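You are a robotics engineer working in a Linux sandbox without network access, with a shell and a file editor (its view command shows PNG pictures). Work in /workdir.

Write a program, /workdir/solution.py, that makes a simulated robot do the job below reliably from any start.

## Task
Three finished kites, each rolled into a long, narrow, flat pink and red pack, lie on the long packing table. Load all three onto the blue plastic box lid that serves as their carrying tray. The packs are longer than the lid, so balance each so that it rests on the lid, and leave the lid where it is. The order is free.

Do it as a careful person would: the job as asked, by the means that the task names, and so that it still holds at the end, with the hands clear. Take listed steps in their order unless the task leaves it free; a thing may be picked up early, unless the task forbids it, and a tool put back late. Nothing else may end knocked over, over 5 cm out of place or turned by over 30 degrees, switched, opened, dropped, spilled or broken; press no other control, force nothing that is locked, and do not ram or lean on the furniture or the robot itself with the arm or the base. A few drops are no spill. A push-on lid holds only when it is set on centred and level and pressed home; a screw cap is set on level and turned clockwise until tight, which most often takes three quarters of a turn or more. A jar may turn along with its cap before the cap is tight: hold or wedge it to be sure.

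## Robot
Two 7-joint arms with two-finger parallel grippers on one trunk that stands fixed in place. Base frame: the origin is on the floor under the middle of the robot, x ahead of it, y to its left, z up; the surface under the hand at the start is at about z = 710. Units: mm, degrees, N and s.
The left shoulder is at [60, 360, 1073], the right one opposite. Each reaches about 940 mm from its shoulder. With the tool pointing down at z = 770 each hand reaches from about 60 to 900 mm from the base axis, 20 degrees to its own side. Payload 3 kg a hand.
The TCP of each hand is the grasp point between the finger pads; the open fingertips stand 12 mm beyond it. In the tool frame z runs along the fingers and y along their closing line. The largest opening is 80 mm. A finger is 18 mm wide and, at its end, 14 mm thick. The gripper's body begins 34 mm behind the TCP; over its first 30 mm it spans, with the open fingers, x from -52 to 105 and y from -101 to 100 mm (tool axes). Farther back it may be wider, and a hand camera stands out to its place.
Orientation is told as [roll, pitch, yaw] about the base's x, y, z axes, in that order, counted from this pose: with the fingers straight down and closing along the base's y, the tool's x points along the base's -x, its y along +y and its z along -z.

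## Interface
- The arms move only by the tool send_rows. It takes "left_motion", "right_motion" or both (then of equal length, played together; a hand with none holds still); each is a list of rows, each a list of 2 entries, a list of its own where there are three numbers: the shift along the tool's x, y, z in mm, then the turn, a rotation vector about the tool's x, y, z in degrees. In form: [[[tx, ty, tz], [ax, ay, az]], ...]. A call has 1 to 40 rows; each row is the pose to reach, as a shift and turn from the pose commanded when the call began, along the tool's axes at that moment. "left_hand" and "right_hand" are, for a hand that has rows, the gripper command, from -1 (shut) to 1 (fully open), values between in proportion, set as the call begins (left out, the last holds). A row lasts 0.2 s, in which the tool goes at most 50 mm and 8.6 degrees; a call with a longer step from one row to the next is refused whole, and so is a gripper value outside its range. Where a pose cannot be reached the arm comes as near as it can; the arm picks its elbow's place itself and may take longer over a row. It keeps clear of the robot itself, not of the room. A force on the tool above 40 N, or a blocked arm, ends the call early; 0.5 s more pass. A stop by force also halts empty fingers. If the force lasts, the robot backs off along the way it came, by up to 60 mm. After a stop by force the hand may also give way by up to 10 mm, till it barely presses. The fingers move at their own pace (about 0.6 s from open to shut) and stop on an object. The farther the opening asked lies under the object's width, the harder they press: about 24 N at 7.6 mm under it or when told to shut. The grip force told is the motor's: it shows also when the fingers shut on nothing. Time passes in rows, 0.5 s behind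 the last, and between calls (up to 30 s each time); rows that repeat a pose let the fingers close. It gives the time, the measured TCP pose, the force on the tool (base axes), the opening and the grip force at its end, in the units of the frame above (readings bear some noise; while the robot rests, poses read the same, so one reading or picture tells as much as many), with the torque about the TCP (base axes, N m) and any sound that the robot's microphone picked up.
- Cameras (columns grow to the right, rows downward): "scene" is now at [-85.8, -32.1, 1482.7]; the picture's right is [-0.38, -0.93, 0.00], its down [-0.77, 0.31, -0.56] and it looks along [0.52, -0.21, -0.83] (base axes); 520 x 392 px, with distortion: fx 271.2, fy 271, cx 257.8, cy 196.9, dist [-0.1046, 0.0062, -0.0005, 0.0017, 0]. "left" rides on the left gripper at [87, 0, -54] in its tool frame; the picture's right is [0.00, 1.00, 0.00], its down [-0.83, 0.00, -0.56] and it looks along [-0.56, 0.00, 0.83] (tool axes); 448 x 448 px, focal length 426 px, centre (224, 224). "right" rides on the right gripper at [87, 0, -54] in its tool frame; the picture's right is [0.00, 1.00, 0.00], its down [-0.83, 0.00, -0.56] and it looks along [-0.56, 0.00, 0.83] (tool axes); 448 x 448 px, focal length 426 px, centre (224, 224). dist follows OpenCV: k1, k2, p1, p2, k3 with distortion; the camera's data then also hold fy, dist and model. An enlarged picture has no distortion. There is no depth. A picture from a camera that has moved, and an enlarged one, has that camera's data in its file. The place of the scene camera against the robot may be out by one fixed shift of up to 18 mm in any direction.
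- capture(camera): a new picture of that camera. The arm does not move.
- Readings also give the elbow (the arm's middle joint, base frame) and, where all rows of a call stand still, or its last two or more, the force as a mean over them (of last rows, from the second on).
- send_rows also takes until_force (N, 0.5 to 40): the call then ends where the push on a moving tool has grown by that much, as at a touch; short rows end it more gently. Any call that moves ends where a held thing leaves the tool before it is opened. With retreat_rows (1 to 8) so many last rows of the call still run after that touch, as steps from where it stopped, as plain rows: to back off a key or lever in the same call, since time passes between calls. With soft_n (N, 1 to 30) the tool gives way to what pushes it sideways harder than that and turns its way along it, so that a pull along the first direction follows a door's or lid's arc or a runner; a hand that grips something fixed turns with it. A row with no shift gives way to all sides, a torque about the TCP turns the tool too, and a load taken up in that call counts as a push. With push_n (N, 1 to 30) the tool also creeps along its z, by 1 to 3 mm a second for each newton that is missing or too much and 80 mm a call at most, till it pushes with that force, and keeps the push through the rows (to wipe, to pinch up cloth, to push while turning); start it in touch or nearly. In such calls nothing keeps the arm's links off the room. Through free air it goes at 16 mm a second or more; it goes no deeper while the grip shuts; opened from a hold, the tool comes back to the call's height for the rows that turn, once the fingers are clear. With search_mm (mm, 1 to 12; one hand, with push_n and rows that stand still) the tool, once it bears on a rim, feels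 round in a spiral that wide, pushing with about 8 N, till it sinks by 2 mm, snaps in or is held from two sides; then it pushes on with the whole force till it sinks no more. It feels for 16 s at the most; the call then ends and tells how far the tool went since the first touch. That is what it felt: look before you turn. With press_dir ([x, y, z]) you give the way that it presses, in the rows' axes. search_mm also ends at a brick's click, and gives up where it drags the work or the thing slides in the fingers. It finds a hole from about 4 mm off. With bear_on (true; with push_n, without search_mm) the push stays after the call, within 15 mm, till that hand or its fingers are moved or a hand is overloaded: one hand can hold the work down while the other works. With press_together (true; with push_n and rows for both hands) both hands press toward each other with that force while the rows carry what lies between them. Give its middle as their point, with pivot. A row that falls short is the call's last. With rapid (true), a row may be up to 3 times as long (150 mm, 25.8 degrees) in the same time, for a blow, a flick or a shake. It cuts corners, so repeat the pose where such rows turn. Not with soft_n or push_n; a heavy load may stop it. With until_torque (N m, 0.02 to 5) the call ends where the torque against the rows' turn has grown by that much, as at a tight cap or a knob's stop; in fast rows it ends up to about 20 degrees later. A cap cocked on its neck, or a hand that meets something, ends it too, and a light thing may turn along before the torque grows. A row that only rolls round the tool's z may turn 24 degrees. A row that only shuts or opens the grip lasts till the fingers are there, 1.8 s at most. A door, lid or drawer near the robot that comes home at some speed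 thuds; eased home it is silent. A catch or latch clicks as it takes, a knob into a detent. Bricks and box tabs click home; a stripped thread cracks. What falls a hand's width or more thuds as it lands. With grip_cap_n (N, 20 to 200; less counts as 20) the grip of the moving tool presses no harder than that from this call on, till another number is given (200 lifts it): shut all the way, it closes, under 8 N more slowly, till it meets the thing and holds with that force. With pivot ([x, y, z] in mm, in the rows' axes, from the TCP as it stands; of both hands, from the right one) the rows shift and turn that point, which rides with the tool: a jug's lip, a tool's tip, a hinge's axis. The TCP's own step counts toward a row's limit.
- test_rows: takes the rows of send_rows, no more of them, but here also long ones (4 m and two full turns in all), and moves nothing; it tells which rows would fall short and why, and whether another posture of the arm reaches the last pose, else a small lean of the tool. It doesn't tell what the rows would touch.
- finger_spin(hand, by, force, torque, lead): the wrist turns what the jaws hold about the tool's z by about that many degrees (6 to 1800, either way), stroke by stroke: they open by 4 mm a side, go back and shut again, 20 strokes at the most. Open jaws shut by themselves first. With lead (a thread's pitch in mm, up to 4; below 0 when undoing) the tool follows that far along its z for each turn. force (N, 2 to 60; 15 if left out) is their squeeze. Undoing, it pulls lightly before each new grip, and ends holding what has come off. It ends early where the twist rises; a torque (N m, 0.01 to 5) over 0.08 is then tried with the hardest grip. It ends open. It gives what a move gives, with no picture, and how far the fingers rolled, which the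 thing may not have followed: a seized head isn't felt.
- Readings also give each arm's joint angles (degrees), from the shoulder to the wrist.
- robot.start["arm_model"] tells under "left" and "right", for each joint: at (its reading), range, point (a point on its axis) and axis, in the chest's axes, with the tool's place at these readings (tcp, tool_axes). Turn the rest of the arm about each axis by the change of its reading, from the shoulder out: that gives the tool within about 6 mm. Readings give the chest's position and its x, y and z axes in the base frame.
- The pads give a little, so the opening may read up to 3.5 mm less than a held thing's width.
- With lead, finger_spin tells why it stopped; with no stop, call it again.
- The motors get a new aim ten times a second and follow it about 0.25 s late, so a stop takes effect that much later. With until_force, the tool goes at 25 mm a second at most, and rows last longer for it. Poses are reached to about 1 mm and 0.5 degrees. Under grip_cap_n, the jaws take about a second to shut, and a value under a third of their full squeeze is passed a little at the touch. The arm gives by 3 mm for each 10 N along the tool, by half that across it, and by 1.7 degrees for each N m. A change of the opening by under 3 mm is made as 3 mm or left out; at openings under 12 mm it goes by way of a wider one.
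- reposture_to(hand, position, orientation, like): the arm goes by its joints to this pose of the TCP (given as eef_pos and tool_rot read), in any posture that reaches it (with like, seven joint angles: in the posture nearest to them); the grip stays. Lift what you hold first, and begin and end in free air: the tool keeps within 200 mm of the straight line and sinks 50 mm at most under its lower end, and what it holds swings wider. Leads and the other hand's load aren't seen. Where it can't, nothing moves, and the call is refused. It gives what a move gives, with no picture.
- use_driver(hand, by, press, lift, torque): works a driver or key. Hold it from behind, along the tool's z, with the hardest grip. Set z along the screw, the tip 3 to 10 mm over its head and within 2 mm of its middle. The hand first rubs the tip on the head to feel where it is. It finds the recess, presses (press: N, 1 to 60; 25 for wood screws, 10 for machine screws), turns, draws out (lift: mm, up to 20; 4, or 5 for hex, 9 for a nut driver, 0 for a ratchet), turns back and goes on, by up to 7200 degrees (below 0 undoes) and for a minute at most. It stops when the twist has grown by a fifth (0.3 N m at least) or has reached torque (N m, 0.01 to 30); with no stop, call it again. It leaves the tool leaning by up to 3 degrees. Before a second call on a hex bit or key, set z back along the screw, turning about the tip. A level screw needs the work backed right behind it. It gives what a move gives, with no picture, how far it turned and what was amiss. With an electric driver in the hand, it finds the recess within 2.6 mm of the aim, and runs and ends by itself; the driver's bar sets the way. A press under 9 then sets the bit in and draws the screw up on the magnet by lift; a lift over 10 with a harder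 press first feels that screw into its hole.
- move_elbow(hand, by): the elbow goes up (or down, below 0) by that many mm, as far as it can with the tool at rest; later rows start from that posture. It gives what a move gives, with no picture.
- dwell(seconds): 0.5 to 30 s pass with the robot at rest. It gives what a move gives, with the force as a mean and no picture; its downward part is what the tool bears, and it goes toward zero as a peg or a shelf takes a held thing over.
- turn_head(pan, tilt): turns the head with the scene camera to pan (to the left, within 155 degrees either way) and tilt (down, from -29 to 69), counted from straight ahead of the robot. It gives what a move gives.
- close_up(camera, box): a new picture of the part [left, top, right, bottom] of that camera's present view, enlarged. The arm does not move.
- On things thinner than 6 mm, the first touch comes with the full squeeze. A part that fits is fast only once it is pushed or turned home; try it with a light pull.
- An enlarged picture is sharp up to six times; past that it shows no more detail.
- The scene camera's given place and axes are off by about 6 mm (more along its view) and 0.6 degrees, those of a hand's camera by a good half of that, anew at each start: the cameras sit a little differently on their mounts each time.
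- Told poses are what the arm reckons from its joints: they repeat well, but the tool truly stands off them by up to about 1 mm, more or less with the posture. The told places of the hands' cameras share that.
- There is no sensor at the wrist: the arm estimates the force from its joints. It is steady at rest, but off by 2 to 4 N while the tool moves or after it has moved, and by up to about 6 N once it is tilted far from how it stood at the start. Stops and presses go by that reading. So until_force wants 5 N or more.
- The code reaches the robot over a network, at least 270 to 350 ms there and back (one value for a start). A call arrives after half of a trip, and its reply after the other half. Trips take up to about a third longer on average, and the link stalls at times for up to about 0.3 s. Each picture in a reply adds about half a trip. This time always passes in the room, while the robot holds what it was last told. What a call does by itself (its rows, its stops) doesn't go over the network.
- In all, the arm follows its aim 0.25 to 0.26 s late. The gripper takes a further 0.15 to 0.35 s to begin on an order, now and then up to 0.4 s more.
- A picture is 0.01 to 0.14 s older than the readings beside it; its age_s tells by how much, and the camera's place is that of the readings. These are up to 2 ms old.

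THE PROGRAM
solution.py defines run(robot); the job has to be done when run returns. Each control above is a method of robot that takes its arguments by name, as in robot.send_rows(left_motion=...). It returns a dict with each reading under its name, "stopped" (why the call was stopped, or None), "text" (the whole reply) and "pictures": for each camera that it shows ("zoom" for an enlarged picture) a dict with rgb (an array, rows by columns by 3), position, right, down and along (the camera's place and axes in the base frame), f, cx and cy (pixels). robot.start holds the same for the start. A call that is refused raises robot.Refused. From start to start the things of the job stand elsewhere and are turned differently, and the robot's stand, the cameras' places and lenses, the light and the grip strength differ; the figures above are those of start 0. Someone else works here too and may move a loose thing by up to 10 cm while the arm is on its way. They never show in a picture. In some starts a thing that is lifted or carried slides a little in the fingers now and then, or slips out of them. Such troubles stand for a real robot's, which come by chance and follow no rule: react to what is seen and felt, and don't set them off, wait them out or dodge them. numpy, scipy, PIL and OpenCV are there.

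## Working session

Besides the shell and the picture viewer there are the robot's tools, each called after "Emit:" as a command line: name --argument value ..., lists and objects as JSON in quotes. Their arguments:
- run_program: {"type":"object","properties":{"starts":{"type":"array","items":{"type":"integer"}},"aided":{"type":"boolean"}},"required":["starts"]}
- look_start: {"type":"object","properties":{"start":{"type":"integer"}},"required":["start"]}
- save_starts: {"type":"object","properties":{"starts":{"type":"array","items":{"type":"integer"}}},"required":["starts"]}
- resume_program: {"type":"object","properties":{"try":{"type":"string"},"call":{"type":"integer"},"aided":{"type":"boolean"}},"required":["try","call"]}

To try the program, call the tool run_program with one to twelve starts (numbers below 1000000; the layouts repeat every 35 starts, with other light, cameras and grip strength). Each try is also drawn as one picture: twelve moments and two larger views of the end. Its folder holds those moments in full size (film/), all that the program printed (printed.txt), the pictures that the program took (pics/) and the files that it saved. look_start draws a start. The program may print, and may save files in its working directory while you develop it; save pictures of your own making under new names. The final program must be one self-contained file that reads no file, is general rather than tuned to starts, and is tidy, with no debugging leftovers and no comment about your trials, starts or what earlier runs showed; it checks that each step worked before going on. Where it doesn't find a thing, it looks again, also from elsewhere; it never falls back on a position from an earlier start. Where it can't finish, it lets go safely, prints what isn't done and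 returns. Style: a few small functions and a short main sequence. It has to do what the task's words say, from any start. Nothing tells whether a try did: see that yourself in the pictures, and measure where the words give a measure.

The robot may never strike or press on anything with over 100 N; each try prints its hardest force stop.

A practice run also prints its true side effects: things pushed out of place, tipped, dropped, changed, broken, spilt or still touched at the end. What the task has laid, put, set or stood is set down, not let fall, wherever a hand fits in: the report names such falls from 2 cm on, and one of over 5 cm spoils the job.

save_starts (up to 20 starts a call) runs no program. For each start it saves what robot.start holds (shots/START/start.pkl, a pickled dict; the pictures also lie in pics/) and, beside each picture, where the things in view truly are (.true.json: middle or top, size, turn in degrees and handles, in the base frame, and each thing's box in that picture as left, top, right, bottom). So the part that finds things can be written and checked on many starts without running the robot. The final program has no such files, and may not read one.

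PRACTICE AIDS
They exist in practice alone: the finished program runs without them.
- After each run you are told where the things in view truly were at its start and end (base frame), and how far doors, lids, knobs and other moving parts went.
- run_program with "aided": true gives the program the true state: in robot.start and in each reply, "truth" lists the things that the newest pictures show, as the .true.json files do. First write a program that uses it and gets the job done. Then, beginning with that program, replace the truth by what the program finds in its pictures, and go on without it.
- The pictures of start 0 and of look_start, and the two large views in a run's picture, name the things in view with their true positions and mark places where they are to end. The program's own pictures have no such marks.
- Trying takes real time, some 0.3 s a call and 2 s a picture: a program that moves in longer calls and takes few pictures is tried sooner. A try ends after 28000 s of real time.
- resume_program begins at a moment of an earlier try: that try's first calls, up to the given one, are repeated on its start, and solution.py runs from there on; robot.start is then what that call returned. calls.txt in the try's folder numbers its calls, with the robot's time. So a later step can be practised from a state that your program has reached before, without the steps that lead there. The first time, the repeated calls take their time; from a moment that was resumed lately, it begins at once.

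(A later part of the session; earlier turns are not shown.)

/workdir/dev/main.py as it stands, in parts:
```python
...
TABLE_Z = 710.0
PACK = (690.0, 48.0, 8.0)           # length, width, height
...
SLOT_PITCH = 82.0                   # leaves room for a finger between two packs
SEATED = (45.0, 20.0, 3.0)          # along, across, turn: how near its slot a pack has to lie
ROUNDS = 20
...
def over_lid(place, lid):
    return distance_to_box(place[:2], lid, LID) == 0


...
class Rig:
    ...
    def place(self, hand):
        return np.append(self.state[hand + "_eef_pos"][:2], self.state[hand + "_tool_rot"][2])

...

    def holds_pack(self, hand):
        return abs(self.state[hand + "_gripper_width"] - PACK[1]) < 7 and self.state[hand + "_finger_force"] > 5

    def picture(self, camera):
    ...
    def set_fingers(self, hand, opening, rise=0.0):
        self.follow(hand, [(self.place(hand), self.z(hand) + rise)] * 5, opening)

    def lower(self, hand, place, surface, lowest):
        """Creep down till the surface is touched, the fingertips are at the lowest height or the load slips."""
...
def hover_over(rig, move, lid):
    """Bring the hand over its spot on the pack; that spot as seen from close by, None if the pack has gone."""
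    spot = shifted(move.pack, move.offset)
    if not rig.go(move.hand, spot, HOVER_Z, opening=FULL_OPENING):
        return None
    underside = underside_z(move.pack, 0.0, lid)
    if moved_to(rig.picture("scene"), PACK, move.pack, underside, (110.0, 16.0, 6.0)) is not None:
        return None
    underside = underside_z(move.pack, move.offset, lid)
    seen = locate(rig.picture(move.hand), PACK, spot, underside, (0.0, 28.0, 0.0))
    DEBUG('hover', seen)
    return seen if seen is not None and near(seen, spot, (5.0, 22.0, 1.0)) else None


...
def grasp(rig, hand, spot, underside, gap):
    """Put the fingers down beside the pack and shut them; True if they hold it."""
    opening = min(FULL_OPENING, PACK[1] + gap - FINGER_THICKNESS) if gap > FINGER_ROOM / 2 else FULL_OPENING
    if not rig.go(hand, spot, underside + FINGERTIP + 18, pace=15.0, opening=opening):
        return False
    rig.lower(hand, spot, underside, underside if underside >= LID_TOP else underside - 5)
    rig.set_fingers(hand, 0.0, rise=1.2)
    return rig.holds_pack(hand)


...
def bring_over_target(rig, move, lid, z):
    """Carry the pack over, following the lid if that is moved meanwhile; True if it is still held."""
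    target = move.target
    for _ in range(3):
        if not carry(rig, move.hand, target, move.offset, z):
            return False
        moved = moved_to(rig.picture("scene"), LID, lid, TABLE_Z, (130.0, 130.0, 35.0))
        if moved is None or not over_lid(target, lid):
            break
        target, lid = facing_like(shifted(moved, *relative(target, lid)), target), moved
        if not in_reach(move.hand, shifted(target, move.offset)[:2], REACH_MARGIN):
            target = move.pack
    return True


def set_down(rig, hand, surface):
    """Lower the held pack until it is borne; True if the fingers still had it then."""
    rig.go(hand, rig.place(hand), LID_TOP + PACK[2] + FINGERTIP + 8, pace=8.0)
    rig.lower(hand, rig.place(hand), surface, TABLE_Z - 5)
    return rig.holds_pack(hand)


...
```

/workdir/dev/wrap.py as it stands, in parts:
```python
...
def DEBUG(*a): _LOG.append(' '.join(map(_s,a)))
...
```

Emit:
run_program --starts '[17,18,19,20,21,22]' --aided true

```text
start 17: the program ran to its end; ended at 242 s after 96 calls; force stops 0; side effects: none; picture: runs/010_start17/film.png
truly, at the start (base frame, mm): packed kite middle [600.0, 20.0, 714.0], turned 90.0 degrees; box lid middle [694.0, -297.0, 722.0], turned 91.0 degrees; packed kite middle [600.0, 120.0, 714.0], turned 90.0 degrees; packed kite middle [603.0, 221.0, 714.0], turned 90.0 degrees; pack of seal bags middle [595.0, 416.0, 716.0], turned 133.0 degrees; curled ribbon middle [579.0, 443.0, 723.0], its own corners [[601.0, 397.0, 722.0], [610.0, 457.0, 726.0], [537.0, 486.0, 721.0], [576.0, 401.0, 724.0]], 100% lying open; wide pack of sealing strips middle [817.0, 312.0, 713.0], its own corners [[950.0, 293.0, 711.0], [949.0, 339.0, 711.0], [684.0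, 332.0, 711.0], [686.0, 286.0, 711.0]], 100% lying open; wide rainbow ribbon middle [732.0, 424.0, 713.0], its own corners [[770.0, 269.0, 712.0], [731.0, 586.0, 710.0], [698.0, 583.0, 710.0], [733.0, 283.0, 716.0]], 100% lying open; tape reel middle [873.0, 400.0, 774.0], turned to 0.0 degrees (shut 0.0, open 360.0); curled ribbon middle [554.0, 471.0, 719.0], its own corners [[522.0, 375.0, 710.0], [622.0, 550.0, 713.0], [535.0, 476.0, 722.0], [502.0, 379.0, 710.0]], 100% lying open; wide taped tail middle [399.0, 305.0, 710.0], its own corners [[537.0, 262.0, 710.0], [543.0, 308.0, 710.0], [261.0, 348.0, 710.0], [255.0, 302.0, 710.0]], 100% lying open; curled ribbon middle [479.0, 448.0, 710.0], its own corners [[423.0, 361.0, 710.0], [548.0, 529.0, 710.0], [445.0, 437.0, 710.0], [404.0, 371.0, 710.0]], 100% lying open; curled ribbon middle [443.0, 440.0, 715.0], its own corners [[537.0, 452.0, 732.0], [509.0, 484.0, 716.0], [337.0, 416.0, 713.0], [341.0, 395.0, 710.0]], 100% lying open; tape dispenser middle [892.0, 400.0, 749.0], turned 90.0 degrees; length of clear tape middle [936.0, 400.0, 801.0], its own corners [[990.0, 391.0, 788.0], [990.0, 409.0, 788.0], [883.0, 409.0, 817.0], [883.0, 391.0, 817.0]], 100% lying open; taped tail middle [375.0, 363.0, 710.0], its own corners [[495.0, 440.0, 710.0], [483.0, 457.0, 710.0], [254.0, 286.0, 710.0], [267.0, 269.0, 710.0]], 100% lying open
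truly, at the end (base frame, mm): packed kite middle [780.0, -296.0, 737.0], turned 1.0 degrees; box lid middle [692.0, -299.0, 722.0], turned 92.0 degrees; packed kite middle [700.0, -300.0, 737.0], turned 1.0 degrees; packed kite middle [613.0, -305.0, 737.0], turned 1.0 degrees
truly, parts that move: tape reel turns from 0 (shut) to 360 (open) degrees: 0 at the start, 0 to 0 on the way, 0 at the end
Done: all three packs lie balanced on the lid.

start 18: the program ran to its end; ended at 255 s after 105 calls; force stops 0; side effects: none; picture: runs/010_start18/film.png
truly, at the start (base frame, mm): packed kite middle [650.0, 70.0, 714.0], turned 90.0 degrees; box lid middle [558.0, -301.0, 722.0], turned 164.0 degrees; packed kite middle [650.0, 170.0, 714.0], turned 90.0 degrees; packed kite middle [653.0, 271.0, 714.0], turned 90.0 degrees; pack of seal bags middle [645.0, 466.0, 716.0], turned 133.0 degrees; wide taped tail middle [449.0, 355.0, 710.0], its own corners [[587.0, 312.0, 710.0], [593.0, 358.0, 710.0], [311.0, 398.0, 710.0], [305.0, 352.0, 710.0]], 100% lying open; curled ribbon middle [629.0, 493.0, 723.0], its own corners [[651.0, 447.0, 722.0], [660.0, 507.0, 726.0], [587.0, 536.0, 721.0], [626.0, 451.0, 724.0]], 100% lying open; taped tail middle [425.0, 413.0, 710.0], its own corners [[545.0, 490.0, 710.0], [532.0, 507.0, 710.0], [304.0, 336.0, 710.0], [317.0, 319.0, 710.0]], 100% lying open; curled ribbon middle [604.0, 521.0, 719.0], its own corners [[572.0, 425.0, 710.0], [672.0, 600.0, 713.0], [585.0, 526.0, 722.0], [552.0, 429.0, 710.0]], 100% lying open; curled ribbon middle [529.0, 498.0, 710.0], its own corners [[473.0, 411.0, 710.0], [598.0, 579.0, 710.0], [495.0, 487.0, 710.0], [454.0, 421.0, 710.0]], 100% lying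 open; curled ribbon middle [493.0, 490.0, 715.0], its own corners [[587.0, 502.0, 732.0], [559.0, 534.0, 716.0], [387.0, 466.0, 713.0], [391.0, 445.0, 710.0]], 100% lying open; taped tail middle [422.0, 438.0, 710.0], its own corners [[509.0, 323.0, 710.0], [354.0, 563.0, 710.0], [336.0, 552.0, 710.0], [491.0, 312.0, 710.0]], 100% lying open; wide rainbow ribbon middle [782.0, 474.0, 713.0], its own corners [[820.0, 319.0, 712.0], [781.0, 636.0, 710.0], [748.0, 633.0, 710.0], [783.0, 333.0, 716.0]], 100% lying open; curled ribbon middle [468.0, 498.0, 714.0], its own corners [[506.0, 425.0, 712.0], [483.0, 564.0, 724.0], [454.0, 576.0, 711.0], [442.0, 457.0, 711.0]], 100% lying open; wide pack of sealing strips middle [867.0, 362.0, 713.0], its own corners [[1000.0, 343.0, 711.0], [999.0, 389.0, 711.0], [734.0, 382.0, 711.0], [736.0, 336.0, 711.0]], 100% lying open; curled ribbon middle [479.0, 510.0, 710.0], its own corners [[485.0, 485.0, 710.0], [572.0, 582.0, 710.0], [369.0, 494.0, 710.0], [366.0, 473.0, 710.0]], 100% lying open
truly, at the end (base frame, mm): packed kite middle [549.0, -380.0, 737.0], turned 75.0 degrees; box lid middle [558.0, -301.0, 722.0], turned 164.0 degrees; packed kite middle [566.0, -300.0, 737.0], turned 74.0 degrees; packed kite middle [590.0, -222.0, 737.0], turned 75.0 degrees
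Done: all three packs lie balanced on the lid.

start 19: the program ran to its end; ended at 276 s after 111 calls; force stops 0; side effects: packed kite was dropped, not set down; packed kite was let fall 5 cm into its place; picture: runs/010_start19/film.png
truly, at the start (base frame, mm): packed kite middle [700.0, 20.0, 714.0], turned 90.0 degrees; box lid middle [818.0, -432.0, 722.0], turned 73.0 degrees; packed kite middle [700.0, 120.0, 714.0], turned 90.0 degrees; packed kite middle [703.0, 221.0, 714.0], turned 90.0 degrees; wide taped tail middle [499.0, 305.0, 710.0], its own corners [[637.0, 262.0, 710.0], [643.0, 308.0, 710.0], [361.0, 348.0, 710.0], [355.0, 302.0, 710.0]], 100% lying open; taped tail middle [475.0, 363.0, 710.0], its own corners [[595.0, 440.0, 710.0], [583.0, 457.0, 710.0], [354.0, 286.0, 710.0], [367.0, 269.0, 710.0]], 100% lying open; taped tail middle [472.0, 388.0, 710.0], its own corners [[559.0, 273.0, 710.0], [404.0, 513.0, 710.0], [386.0, 502.0, 710.0], [541.0, 262.0, 710.0]], 100% lying open; curled ribbon middle [543.0, 440.0, 715.0], its own corners [[637.0, 452.0, 732.0], [609.0, 484.0, 716.0], [437.0, 416.0, 713.0], [441.0, 395.0, 710.0]], 100% lying open; curled ribbon middle [518.0, 448.0, 714.0], its own corners [[556.0, 375.0, 712.0], [533.0, 514.0, 724.0], [504.0, 526.0, 711.0], [492.0, 407.0, 711.0]], 100% lying open; curled ribbon middle [530.0, 460.0, 710.0], its own corners [[535.0, 435.0, 710.0], [622.0, 532.0, 710.0], [419.0, 444.0, 710.0], [416.0, 423.0, 710.0]], 100% lying open; curled ribbon middle [579.0, 448.0, 710.0], its own corners [[523.0, 361.0, 710.0], [648.0, 529.0, 710.0], [545.0, 437.0, 710.0], [504.0, 371.0, 710.0]], 100% lying open; curled ribbon middle [516.0, 479.0, 710.0], its own corners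 [[480.0, 379.0, 711.0], [589.0, 559.0, 710.0], [498.0, 483.0, 710.0], [460.0, 385.0, 711.0]], 100% lying open; curled ribbon middle [509.0, 495.0, 711.0], its own corners [[486.0, 388.0, 710.0], [587.0, 586.0, 711.0], [477.0, 485.0, 710.0], [466.0, 383.0, 713.0]], 100% lying open; curled ribbon middle [510.0, 496.0, 711.0], its own corners [[592.0, 406.0, 710.0], [512.0, 531.0, 711.0], [416.0, 569.0, 710.0], [553.0, 421.0, 711.0]], 100% lying open; pack of seal bags middle [695.0, 416.0, 716.0], turned 133.0 degrees; curled ribbon middle [679.0, 443.0, 723.0], its own corners [[701.0, 397.0, 722.0], [710.0, 457.0, 726.0], [637.0, 486.0, 721.0], [676.0, 401.0, 724.0]], 100% lying open
truly, at the end (base frame, mm): packed kite middle [841.0, -357.0, 737.0], turned 72.0 degrees; box lid middle [818.0, -432.0, 722.0], turned 73.0 degrees; packed kite middle [789.0, -510.0, 737.0], turned 73.0 degrees; packed kite middle [808.0, -432.0, 737.0], turned 73.0 degrees
Done: all three packs lie balanced on the lid.

start 20: the program ran to its end; ended at 232 s after 96 calls; force stops 0; side effects: none; picture: runs/010_start20/film.png
truly, at the start (base frame, mm): packed kite middle [600.0, 20.0, 714.0], turned 90.0 degrees; box lid middle [791.0, -364.0, 722.0], turned 22.0 degrees; packed kite middle [561.0, 127.0, 714.0], turned 92.0 degrees; packed kite middle [603.0, 221.0, 714.0], turned 90.0 degrees; wide taped tail middle [399.0, 305.0, 710.0], its own corners [[537.0, 262.0, 710.0], [543.0, 308.0, 710.0], [261.0, 348.0, 710.0], [255.0, 302.0, 710.0]], 100% lying open; pack of seal bags middle [595.0, 416.0, 716.0], turned 133.0 degrees; curled ribbon middle [579.0, 443.0, 723.0], its own corners [[601.0, 397.0, 722.0], [610.0, 457.0, 726.0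], [537.0, 486.0, 721.0], [576.0, 401.0, 724.0]], 100% lying open; taped tail middle [375.0, 363.0, 710.0], its own corners [[495.0, 440.0, 710.0], [483.0, 457.0, 710.0], [254.0, 286.0, 710.0], [267.0, 269.0, 710.0]], 100% lying open; curled ribbon middle [479.0, 448.0, 710.0], its own corners [[423.0, 361.0, 710.0], [548.0, 529.0, 710.0], [445.0, 437.0, 710.0], [404.0, 371.0, 710.0]], 100% lying open; curled ribbon middle [554.0, 471.0, 719.0], its own corners [[522.0, 375.0, 710.0], [622.0, 550.0, 713.0], [535.0, 476.0, 722.0], [502.0, 379.0, 710.0]], 100% lying open; curled ribbon middle [443.0, 440.0, 715.0], its own corners [[537.0, 452.0, 732.0], [509.0, 484.0, 716.0], [337.0, 416.0, 713.0], [341.0, 395.0, 710.0]], 100% lying open; taped tail middle [372.0, 387.0, 710.0], its own corners [[459.0, 273.0, 710.0], [304.0, 513.0, 710.0], [286.0, 502.0, 710.0], [441.0, 262.0, 710.0]], 100% lying open; curled ribbon middle [418.0, 448.0, 714.0], its own corners [[456.0, 375.0, 712.0], [433.0, 514.0, 724.0], [404.0, 526.0, 711.0], [392.0, 407.0, 711.0]], 100% lying open; wide rainbow ribbon middle [732.0, 424.0, 713.0], its own corners [[770.0, 269.0, 712.0], [731.0, 586.0, 710.0], [698.0, 583.0, 710.0], [733.0, 283.0, 716.0]], 100% lying open; curled ribbon middle [430.0, 460.0, 710.0], its own corners [[435.0, 435.0, 710.0], [522.0, 532.0, 710.0], [319.0, 444.0, 710.0], [316.0, 423.0, 710.0]], 100% lying open; wide pack of sealing strips middle [817.0, 312.0, 713.0], its own corners [[950.0, 293.0, 711.0], [949.0, 339.0, 711.0], [684.0, 332.0, 711.0], [686.0, 286.0, 711.0]], 100% lying open
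truly, at the end (base frame, mm): packed kite middle [765.0, -277.0, 737.0], turned 112.0 degrees; box lid middle [791.0, -364.0, 722.0], turned 22.0 degrees; packed kite middle [792.0, -355.0, 737.0], turned 112.0 degrees; packed kite middle [828.0, -428.0, 737.0], turned 112.0 degrees
Done: all three packs lie balanced on the lid.

start 21: the program ran to its end; ended at 151 s after 57 calls; force stops 0; side effects: none; picture: runs/010_start21/film.png
truly, at the start (base frame, mm): packed kite middle [600.0, 20.0, 714.0], turned 90.0 degrees; box lid middle [813.0, -232.0, 722.0], turned 162.0 degrees; packed kite middle [600.0, 120.0, 714.0], turned 90.0 degrees; packed kite middle [582.0, 206.0, 714.0], turned 89.0 degrees; pack of seal bags middle [595.0, 416.0, 716.0], turned 133.0 degrees; curled ribbon middle [579.0, 443.0, 723.0], its own corners [[601.0, 397.0, 722.0], [610.0, 457.0, 726.0], [537.0, 486.0, 721.0], [576.0, 401.0, 724.0]], 100% lying open; curled ribbon middle [554.0, 471.0, 719.0], its own corners [[522.0, 375.0, 710.0], [622.0, 550.0, 713.0], [535.0, 476.0, 722.0], [502.0, 379.0, 710.0]], 100% lying open; curled ribbon middle [479.0, 448.0, 710.0], its own corners [[423.0, 361.0, 710.0], [548.0, 529.0, 710.0], [445.0, 437.0, 710.0], [404.0, 371.0, 710.0]], 100% lying open; curled ribbon middle [443.0, 440.0, 715.0], its own corners [[537.0, 452.0, 732.0], [509.0, 484.0, 716.0], [337.0, 416.0, 713.0], [341.0, 395.0, 710.0]], 100% lying open; wide taped tail middle [399.0, 305.0, 710.0], its own corners [[537.0, 262.0, 710.0], [543.0, 308.0, 710.0], [261.0, 348.0, 710.0], [255.0, 302.0, 710.0]], 100% lying open; wide rainbow ribbon middle [732.0, 424.0, 713.0], its own corners [[770.0, 269.0, 712.0], [731.0, 586.0, 710.0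], [698.0, 583.0, 710.0], [733.0, 283.0, 716.0]], 100% lying open; curled ribbon middle [418.0, 448.0, 714.0], its own corners [[456.0, 375.0, 712.0], [433.0, 514.0, 724.0], [404.0, 526.0, 711.0], [392.0, 407.0, 711.0]], 100% lying open; curled ribbon middle [430.0, 460.0, 710.0], its own corners [[435.0, 435.0, 710.0], [522.0, 532.0, 710.0], [319.0, 444.0, 710.0], [316.0, 423.0, 710.0]], 100% lying open; taped tail middle [375.0, 363.0, 710.0], its own corners [[495.0, 440.0, 710.0], [483.0, 457.0, 710.0], [254.0, 286.0, 710.0], [267.0, 269.0, 710.0]], 100% lying open; taped tail middle [372.0, 387.0, 710.0], its own corners [[459.0, 273.0, 710.0], [304.0, 513.0, 710.0], [286.0, 502.0, 710.0], [441.0, 262.0, 710.0]], 100% lying open; curled ribbon middle [498.0, 534.0, 711.0], its own corners [[564.0, 531.0, 717.0], [573.0, 549.0, 714.0], [478.0, 558.0, 712.0], [446.0, 481.0, 710.0]], 100% lying open
truly, at the end (base frame, mm): packed kite middle [794.0, -308.0, 737.0], turned 73.0 degrees; box lid middle [813.0, -232.0, 722.0], turned 162.0 degrees; packed kite middle [821.0, -232.0, 737.0], turned 72.0 degrees; packed kite middle [843.0, -153.0, 737.0], turned 72.0 degrees
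Done: all three packs lie balanced on the lid.

start 22: the program ran to its end; ended at 384 s after 153 calls; force stops 0; side effects: none; picture: runs/010_start22/film.png
truly, at the start (base frame, mm): packed kite middle [650.0, -30.0, 714.0], turned 90.0 degrees; box lid middle [737.0, -509.0, 722.0], turned -159.0 degrees; packed kite middle [650.0, 70.0, 714.0], turned 90.0 degrees; packed kite middle [829.0, 148.0, 714.0], turned 90.0 degrees; wide taped tail middle [449.0, 255.0, 710.0], its own corners [[587.0, 212.0, 710.0], [593.0, 258.0, 710.0], [311.0, 298.0, 710.0], [305.0, 252.0, 710.0]], 100% lying open; pack of seal bags middle [645.0, 366.0, 716.0], turned 133.0 degrees; curled ribbon middle [629.0, 393.0, 723.0], its own corners [[651.0, 347.0, 722.0], [660.0, 407.0, 726.0], [587.0, 436.0, 721.0], [626.0, 351.0, 724.0]], 100% lying open; taped tail middle [425.0, 313.0, 710.0], its own corners [[545.0, 390.0, 710.0], [533.0, 407.0, 710.0], [304.0, 236.0, 710.0], [317.0, 219.0, 710.0]], 100% lying open; taped tail middle [423.0, 338.0, 710.0], its own corners [[509.0, 223.0, 710.0], [354.0, 463.0, 710.0], [336.0, 452.0, 710.0], [491.0, 212.0, 710.0]], 100% lying open; curled ribbon middle [529.0, 398.0, 710.0], its own corners [[473.0, 311.0, 710.0], [598.0, 479.0, 710.0], [495.0, 387.0, 710.0], [454.0, 321.0, 710.0]], 100% lying open; wide pack of sealing strips middle [867.0, 262.0, 713.0], its own corners [[1000.0, 243.0, 711.0], [999.0, 289.0, 711.0], [734.0, 282.0, 711.0], [736.0, 236.0, 711.0]], 100% lying open; curled ribbon middle [493.0, 390.0, 715.0], its own corners [[587.0, 402.0, 732.0], [559.0, 434.0, 716.0], [387.0, 366.0, 713.0], [391.0, 345.0, 710.0]], 100% lying open; curled ribbon middle [604.0, 421.0, 719.0], its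 own corners [[572.0, 325.0, 710.0], [672.0, 500.0, 713.0], [585.0, 426.0, 722.0], [552.0, 329.0, 710.0]], 100% lying open; wide rainbow ribbon middle [782.0, 374.0, 713.0], its own corners [[820.0, 219.0, 712.0], [781.0, 536.0, 710.0], [748.0, 533.0, 710.0], [783.0, 233.0, 716.0]], 100% lying open; curled ribbon middle [468.0, 398.0, 714.0], its own corners [[506.0, 325.0, 712.0], [483.0, 464.0, 724.0], [454.0, 476.0, 711.0], [442.0, 357.0, 711.0]], 100% lying open; curled ribbon middle [480.0, 410.0, 710.0], its own corners [[485.0, 385.0, 710.0], [572.0, 482.0, 710.0], [369.0, 394.0, 710.0], [366.0, 373.0, 710.0]], 100% lying open
truly, at the end (base frame, mm): packed kite middle [766.0, -575.0, 737.0], turned 111.0 degrees; box lid middle [737.0, -509.0, 722.0], turned -159.0 degrees; packed kite middle [738.0, -497.0, 737.0], turned 111.0 degrees; packed kite middle [712.0, -420.0, 737.0], turned 111.0 degrees
truly, parts that move: tape reel turns from 0 (shut) to 360 (open) degrees: 0 at the start, 0 to 0 on the way, 0 at the end
Done: all three packs lie balanced on the lid.
```

```bash
cd /workdir && python3 dev/rep.py 010
```

```text
===== 010_start17 Done: all three packs lie balanced on the lid.

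  r0 [602.0 25.0 0.2]>[782.0 -298.2 -89.1] T722.5 T747.3 
  r0 [589.0 127.0 0.2]>[700.1 -299.5 -89.1] T722.5 #0 DROP0.63 <pitch 721-759> 
  r0 [663.3 -141.6 -56.6]>[700.1 -299.5 -89.1] <pitch 721-759> <pitch 721-759> #0 DROP0.91 <LID [692.0, -299.0, 722.0, -88.0]> 
  r0 [696.7 -300.1 -84.7]>[700.1 -299.5 -89.1] #0 DROP0.62 
  r0 [698.7 -299.6 88.0]>[700.1 -299.5 90.9] <pitch 772-786> T746.5 
  r-60 [599.0 227.0 0.2]>[618.1 -300.8 -89.1] T723.4 T747.7 
  end    TRUE p[780.0 -296.0 737.0 -89.0]733-741 b[692.0 -299.0 722.0 -88.0]710-733 p[700.0 -300.0 737.0 -89.0]733-741 p[613.0 -305.0 737.0 -89.0]733-741
===== 010_start18 Done: all three packs lie balanced on the lid.

  r0 [644.4 75.4 1.0]>[542.9 -379.7 -14.9] T721.6 T746.7 
  r-50 [642.7 175.4 0.8]>[564.0 -300.4 -14.9] T721.8 #0 DROP0.70 
  r0 [596.8 -131.8 -15.3]>[564.0 -300.4 -14.9] T729.9 
  r0 [607.7 -98.4 -14.6]>[564.0 -300.4 -14.9] T721.9 #0 DROP0.87 
  r0 [571.3 -269.6 -6.7]>[564.0 -300.4 -14.9] T746.0 
  l-30 [644.0 274.4 0.8]>[585.0 -221.2 -14.9] T722.6 #0 DROP0.53 
  r0 [618.8 14.6 -3.5]>[585.0 -221.2 -14.9] T721.8 T746.6 
  end    TRUE p[549.0 -380.0 737.0 -15.0]733-741 b[558.0 -301.0 722.0 -16.0]710-733 p[566.0 -300.0 737.0 -16.0]733-741 p[590.0 -222.0 737.0 -15.0]733-741
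===== 010_start19 Done: all three packs lie balanced on the lid.

  r0 [698.0 17.0 -0.2]>[785.1 -511.3 -17.8] #0 DROP0.51 
  r-20 [737.9 -250.2 0.2]>[835.2 -355.1 -17.8] #0 DROP0.71 
  r-20 [806.1 -325.1 -8.9]>[835.2 -355.1 -17.8] #0 DROP0.46 
  r-20 [817.1 -346.0 -24.3]>[835.2 -355.1 -17.8] T745.5 
  r-50 [699.0 117.0 0.0]>[785.1 -511.3 -17.8] T721.7 T746.3 
  l0 [703.0 215.0 -0.2]>[640.0 120.0 0.0] T722.3 T723.5 
  r0 [642.0 114.0 0.0]>[810.1 -433.2 -17.8] T721.8 T746.7 
  end    TRUE p[841.0 -357.0 737.0 -18.0]733-741 b[818.0 -432.0 722.0 73.0]710-733 p[789.0 -510.0 737.0 -17.0]733-741 p[808.0 -432.0 737.0 -17.0]733-741
===== 010_start20 Done: all three packs lie balanced on the lid.

  r-10 [594.0 23.0 0.2]>[821.9 -430.7 21.7] T722.3 #0 DROP0.73 
  r0 [760.8 -301.9 5.7]>[761.3 -278.3 21.7] <pitch 773-785> T746.6 
  r-10 [555.1 126.8 2.0]>[821.9 -430.7 21.7] T722.1 #0 DROP0.85 <pitch 732-752> 
  r0 [784.2 -342.8 11.2]>[791.6 -354.5 21.7] <pitch 732-752> <pitch 732-752> #0 DROP0.75 
  r0 [786.5 -343.5 26.5]>[791.6 -354.5 21.7] <pitch 773-785> T746.6 
  r-50 [596.0 216.0 0.0]>[821.9 -430.7 21.7] T723.1 <pitch 792-805> T747.0 
  end    TRUE p[765.0 -277.0 737.0 22.0]733-741 b[791.0 -364.0 722.0 22.0]710-733 p[792.0 -355.0 737.0 22.0]733-741 p[828.0 -428.0 737.0 22.0]733-741
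===== 010_start21 Done: all three packs lie balanced on the lid.

  r0 [601.0 25.0 -0.2]>[793.9 -310.0 -18.3] T722.5 <pitch 771-783> T747.1 
  r-20 [599.0 126.0 -0.4]>[819.7 -232.1 -18.3] T722.7 <pitch 781-795> T747.3 
  r-70 [583.9 211.7 -1.4]>[845.4 -154.2 -18.3] T722.6 <pitch 803-815> T747.2 
  end    TRUE p[794.0 -308.0 737.0 -17.0]733-741 b[813.0 -232.0 722.0 -18.0]710-733 p[821.0 -232.0 737.0 -18.0]733-741 p[843.0 -153.0 737.0 -18.0]733-741
===== 010_start22 Done: all three packs lie balanced on the lid.

  r0 [656.0 -30.0 0.0]>[771.9 -572.7 20.4] T722.4 #0 DROP0.48 
  r0 [711.1 -286.6 3.2]>[771.9 -572.7 20.4] T722.7 <pitch 770-784> T748.1 
  r0 [765.1 -553.2 19.8]>[771.9 -572.7 20.4] T746.6 
  r0 [656.0 67.0 -0.2]>[743.3 -495.8 20.4] T730.2 
  r0 [655.2 31.6 0.8]>[743.3 -495.8 20.4] T722.6 #0 DROP0.70 <pitch 710-755> 
  r0 [715.0 -326.7 6.6]>[743.3 -495.8 20.4] <pitch 710-755> <pitch 710-755> T752.4 
  r0 [714.5 -309.7 11.3]>[743.3 -495.8 20.4] T730.4 
  r0 [705.4 -277.9 10.7]>[743.3 -495.8 20.4] T722.6 #0 DROP0.92 
  r0 [736.8 -467.9 16.6]>[743.3 -495.8 20.4] T746.7 
  l-50 [832.0 141.0 -0.2]>[680.0 60.0 0.0] T722.6 <pitch 794-806> T723.6 
  r0 [682.0 56.0 0.2]>[714.8 -419.0 20.4] T722.4 T746.8 
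  end    TRUE p[766.0 -575.0 737.0 21.0]733-741 b[737.0 -509.0 722.0 21.0]710-733 p[738.0 -497.0 737.0 21.0]733-741 p[712.0 -420.0 737.0 21.0]733-741
```

```bash
cd /workdir && awk '/^plan/{n++} n==2' runs/010_start22/log.txt | cut -c1-230 | sed -n 1,40p
```

```text
plan ([771.9 -572.7 20.4] [743.3 -495.8 20.4] [714.8 -419.0 20.4]) (0.00 right [711.1 -286.6 3.2] 0.00 [771.9 -572.7 20.4])
 #26 60.10 right 21 [710.2 -285.0 799.1] [0.0 0.2 3.2] w 79.90 0.00 F [0.6 -4.3 0.5] elb [330.0 -368.0 1257.1] 
 #27 capture {'camera': 'scene'}
   TRUE p[707.0 -293.0 714.0 3.0]710-718 b[737.0 -509.0 722.0 21.0]710-733 p[650.0 70.0 714.0 0.0]710-718 p[829.0 148.0 714.0 0.0]710-718
stay 0.78
fit 690.00 [710.1 -286.7 3.2] 0.79
 #28 capture {'camera': 'right'}
   TRUE p[707.0 -293.0 714.0 3.0]710-718 b[737.0 -509.0 722.0 21.0]710-733 p[650.0 70.0 714.0 0.0]710-718 p[829.0 148.0 714.0 0.0]710-718
fit 690.00 [711.5 -292.6 3.2] 0.41
hover [711.5 -292.6 3.2]
gaps 39.43 100.00
 #29 63.40 right 6 [711.6 -292.0 740.3] [0.0 0.2 3.2] w 72.90 0.00 F [1.1 -2.3 0.7] elb [351.0 -373.0 1220.9] 
 #30 67.40 right 18 [711.7 -293.2 722.7] [0.2 -0.3 3.2] w 72.90 0.10 F [0.2 -3.1 0.1] elb [356.1 -372.8 1209.0] stopped in row 16 (right hand): TOUCH
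 #31 69.80 right 5 [711.9 -293.4 724.4] [0.0 0.3 3.2] w 47.20 24.70 F [0.5 -0.9 -1.1] elb [356.0 -371.9 1210.0] 
 #32 72.20 right 8 [711.3 -292.5 787.4] [-0.1 -0.2 3.2] w 47.20 24.50 F [2.8 -2.2 -3.2] elb [333.9 -373.0 1250.8] 
 #33 76.60 right 17 [771.5 -572.7 787.4] [0.0 -0.3 20.5] w 47.20 25.10 F [1.6 -1.2 -0.2] elb [345.1 -481.1 1176.9] 
 #34 capture {'camera': 'scene'}
   TRUE p[766.0 -574.0 777.0 21.0]770-784 b[737.0 -509.0 722.0 21.0]710-733 p[650.0 70.0 714.0 0.0]710-718 p[829.0 148.0 714.0 0.0]710-718
stay 0.90
fit 400.00 [740.3 -490.6 21.2] 0.90
 #35 79.30 right 6 [771.1 -572.7 761.1] [0.3 0.2 20.5] w 47.20 24.60 F [-0.2 -1.0 -0.1] elb [351.1 -480.9 1159.1] 
 #36 83.10 right 34 [771.4 -572.4 748.1] [-0.1 0.2 20.5] w 47.20 25.70 F [-0.1 -0.7 1.1] elb [352.9 -481.0 1151.1] stopped in row 15 (right hand): TOUCH
 #37 85.00 right 5 [771.4 -572.4 748.0] [-0.1 0.2 20.5] w 60.10 0.00 F [0.0 -0.5 1.1] elb [352.9 -481.0 1151.1] 
 #38 87.60 right 9 [770.7 -572.8 879.3] [0.1 -0.5 20.5] w 60.10 0.10 F [1.0 -0.4 -0.3] elb [325.0 -474.0 1226.1] 
 #39 91.00 right 0 [379.8 -540.3 1169.9] [0.1 0.0 -0.1] w 60.10 0.10 F [0.0 -0.5 1.1] elb [-38.0 -303.1 1379.1] 
 #40 capture {'camera': 'scene'}
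   TRUE p[765.0 -568.0 737.0 20.0]733-741 b[737.0 -509.0 722.0 21.0]710-733 p[650.0 70.0 714.0 0.0]710-718 p[829.0 148.0 714.0 0.0]710-718
fit 400.00 [742.2 -498.4 19.6] 0.82
fit 690.00 [656.0 67.0 -0.2] 1.14
fit 690.00 [788.4 -570.3 19.8] 0.93
fit 690.00 [765.1 -553.2 19.8] 0.98
fit 690.00 [832.0 141.0 -0.2] 0.97
survey [742.2 -498.4 19.6] ([656.0 67.0 -0.2] [765.1 -553.2 19.8] [832.0 141.0 -0.2])
```

View /workdir/runs/010_start22/film.png

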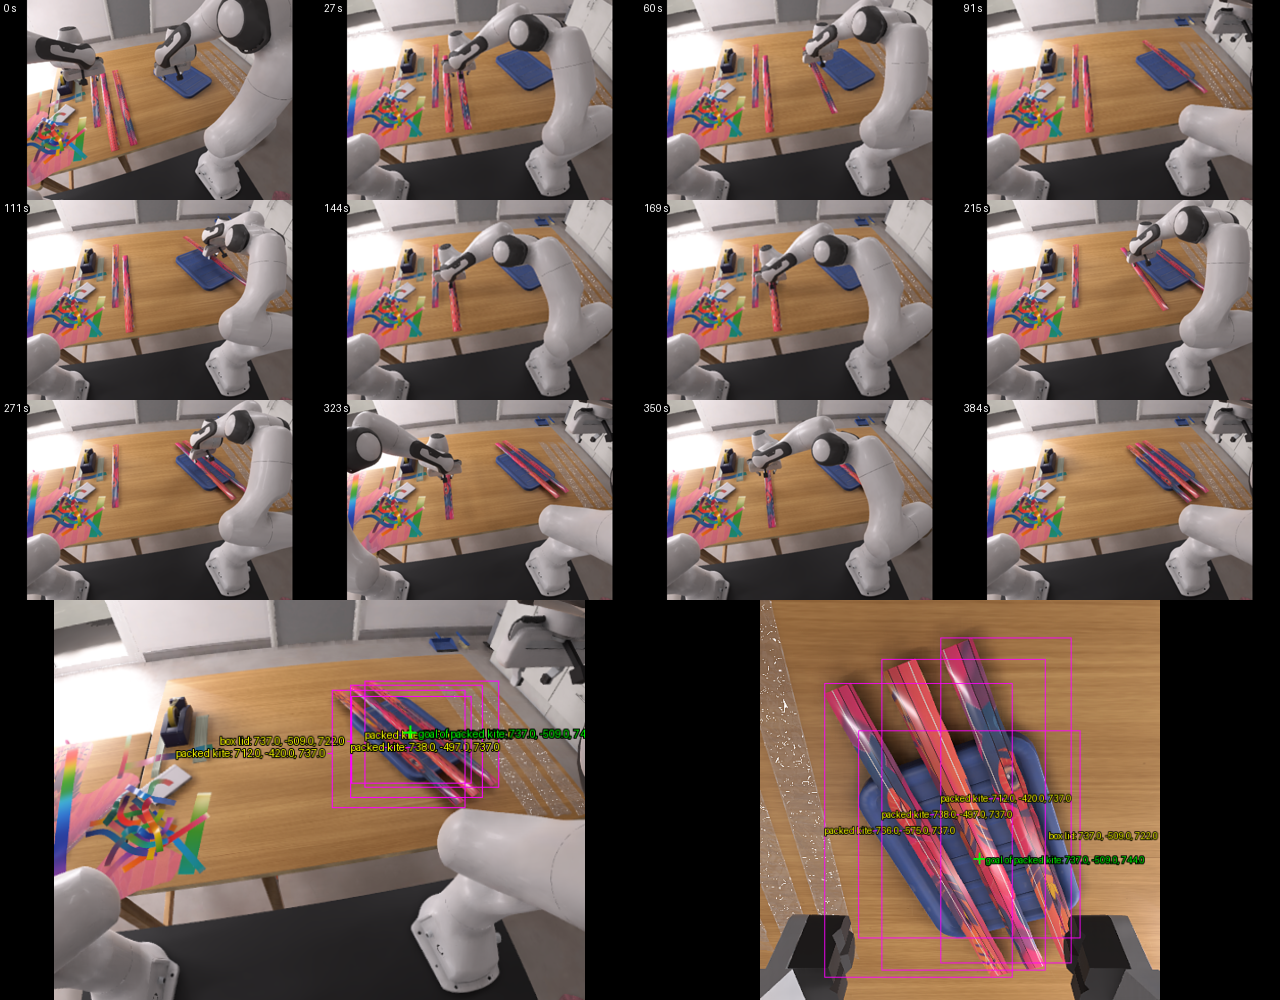

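```bash
cd /workdir && python3 - <<'E'
s=open('dev/main.py').read()
def rep(a,b,n=1):
    global s
    assert s.count(a)==n,(a,s.count(a))
    s=s.replace(a,b)
rep('SEATED = (45.0, 20.0, 3.0) ','SEATED = (50.0, 28.0, 4.0) ')
rep('''    def holds_pack(self, hand):
        return abs(self.state[hand + "_gripper_width"] - PACK[1]) < 7 and self.state[hand + "_finger_force"] > 5
''','''    def held_width(self, hand):
        """The width of what the fingers squeeze; 0 if they squeeze nothing."""
        width = self.state[hand + "_gripper_width"]
        return width if width > 3 and self.state[hand + "_finger_force"] > 5 else 0.0

    def holds(self, hand):
        return self.held_width(hand) > 0
''')
rep('''    rig.set_fingers(hand, 0.0, rise=1.2)
    return rig.holds_pack(hand)
''','''    rig.set_fingers(hand, 0.0, rise=1.2)
    return abs(rig.held_width(hand) - PACK[1]) < 7
''')
rep('''    rig.lower(hand, rig.place(hand), surface, TABLE_Z - 5)
''','''    if rig.holds(hand):
        rig.lower(hand, rig.place(hand), surface, TABLE_Z - 5)
''')
s=s.replace('holds_pack(','holds(')
rep('''            break
        target, lid = facing_like''','''            break
        DEBUG(' #0 x elb [0] LIDMOVED', moved)
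        target, lid = facing_like''')
rep('''(110.0, 16.0, 6.0)) is not None:
''','''(110.0, 16.0, 6.0)) is not None:
        DEBUG(' #0 x elb [0] PACKMOVED')
''')
open('dev/main.py','w').write(s)
E
cat > dev/fake.py <<'E'

# ---- development only: false beliefs
_survey=survey
_C={}
def survey(rig):
    lid,packs=_survey(rig); _C['n']+=1; g=_C['rng']
    if _C['n']>=2 and _C['left']>0 and g.random()<0.7:
        _C['left']-=1
        r=g.uniform(30,100); a=g.uniform(0,6.28) if g.random()<0.6 else g.choice([0,np.pi])+g.uniform(-.15,.15)
        d=np.array([r*np.cos(a),r*np.sin(a),g.uniform(-8,8)])
        on=[p for p in packs if not over_lid(p,lid)]
        if len(on)==3 and g.random()<0.5: lid=lid+d*[1,1,2]; DEBUG(' #0 x elb [0] FAKELID',d)
        elif on: p=min(on,key=lambda p:p[1]); p+=d; DEBUG(' #0 x elb [0] FAKEPACK',d)
    return lid,packs
_run2=run
def run(robot):
    _C['rng']=np.random.default_rng(int(abs(robot.start['left_eef_pos'][0])*10)+1); _C['left']=3; _C['n']=0
    _run2(robot)
E
cat dev/main.py dev/wrap.py dev/fake.py > solution.py; python3 -c "import solution"
```

```text
(no output)
```

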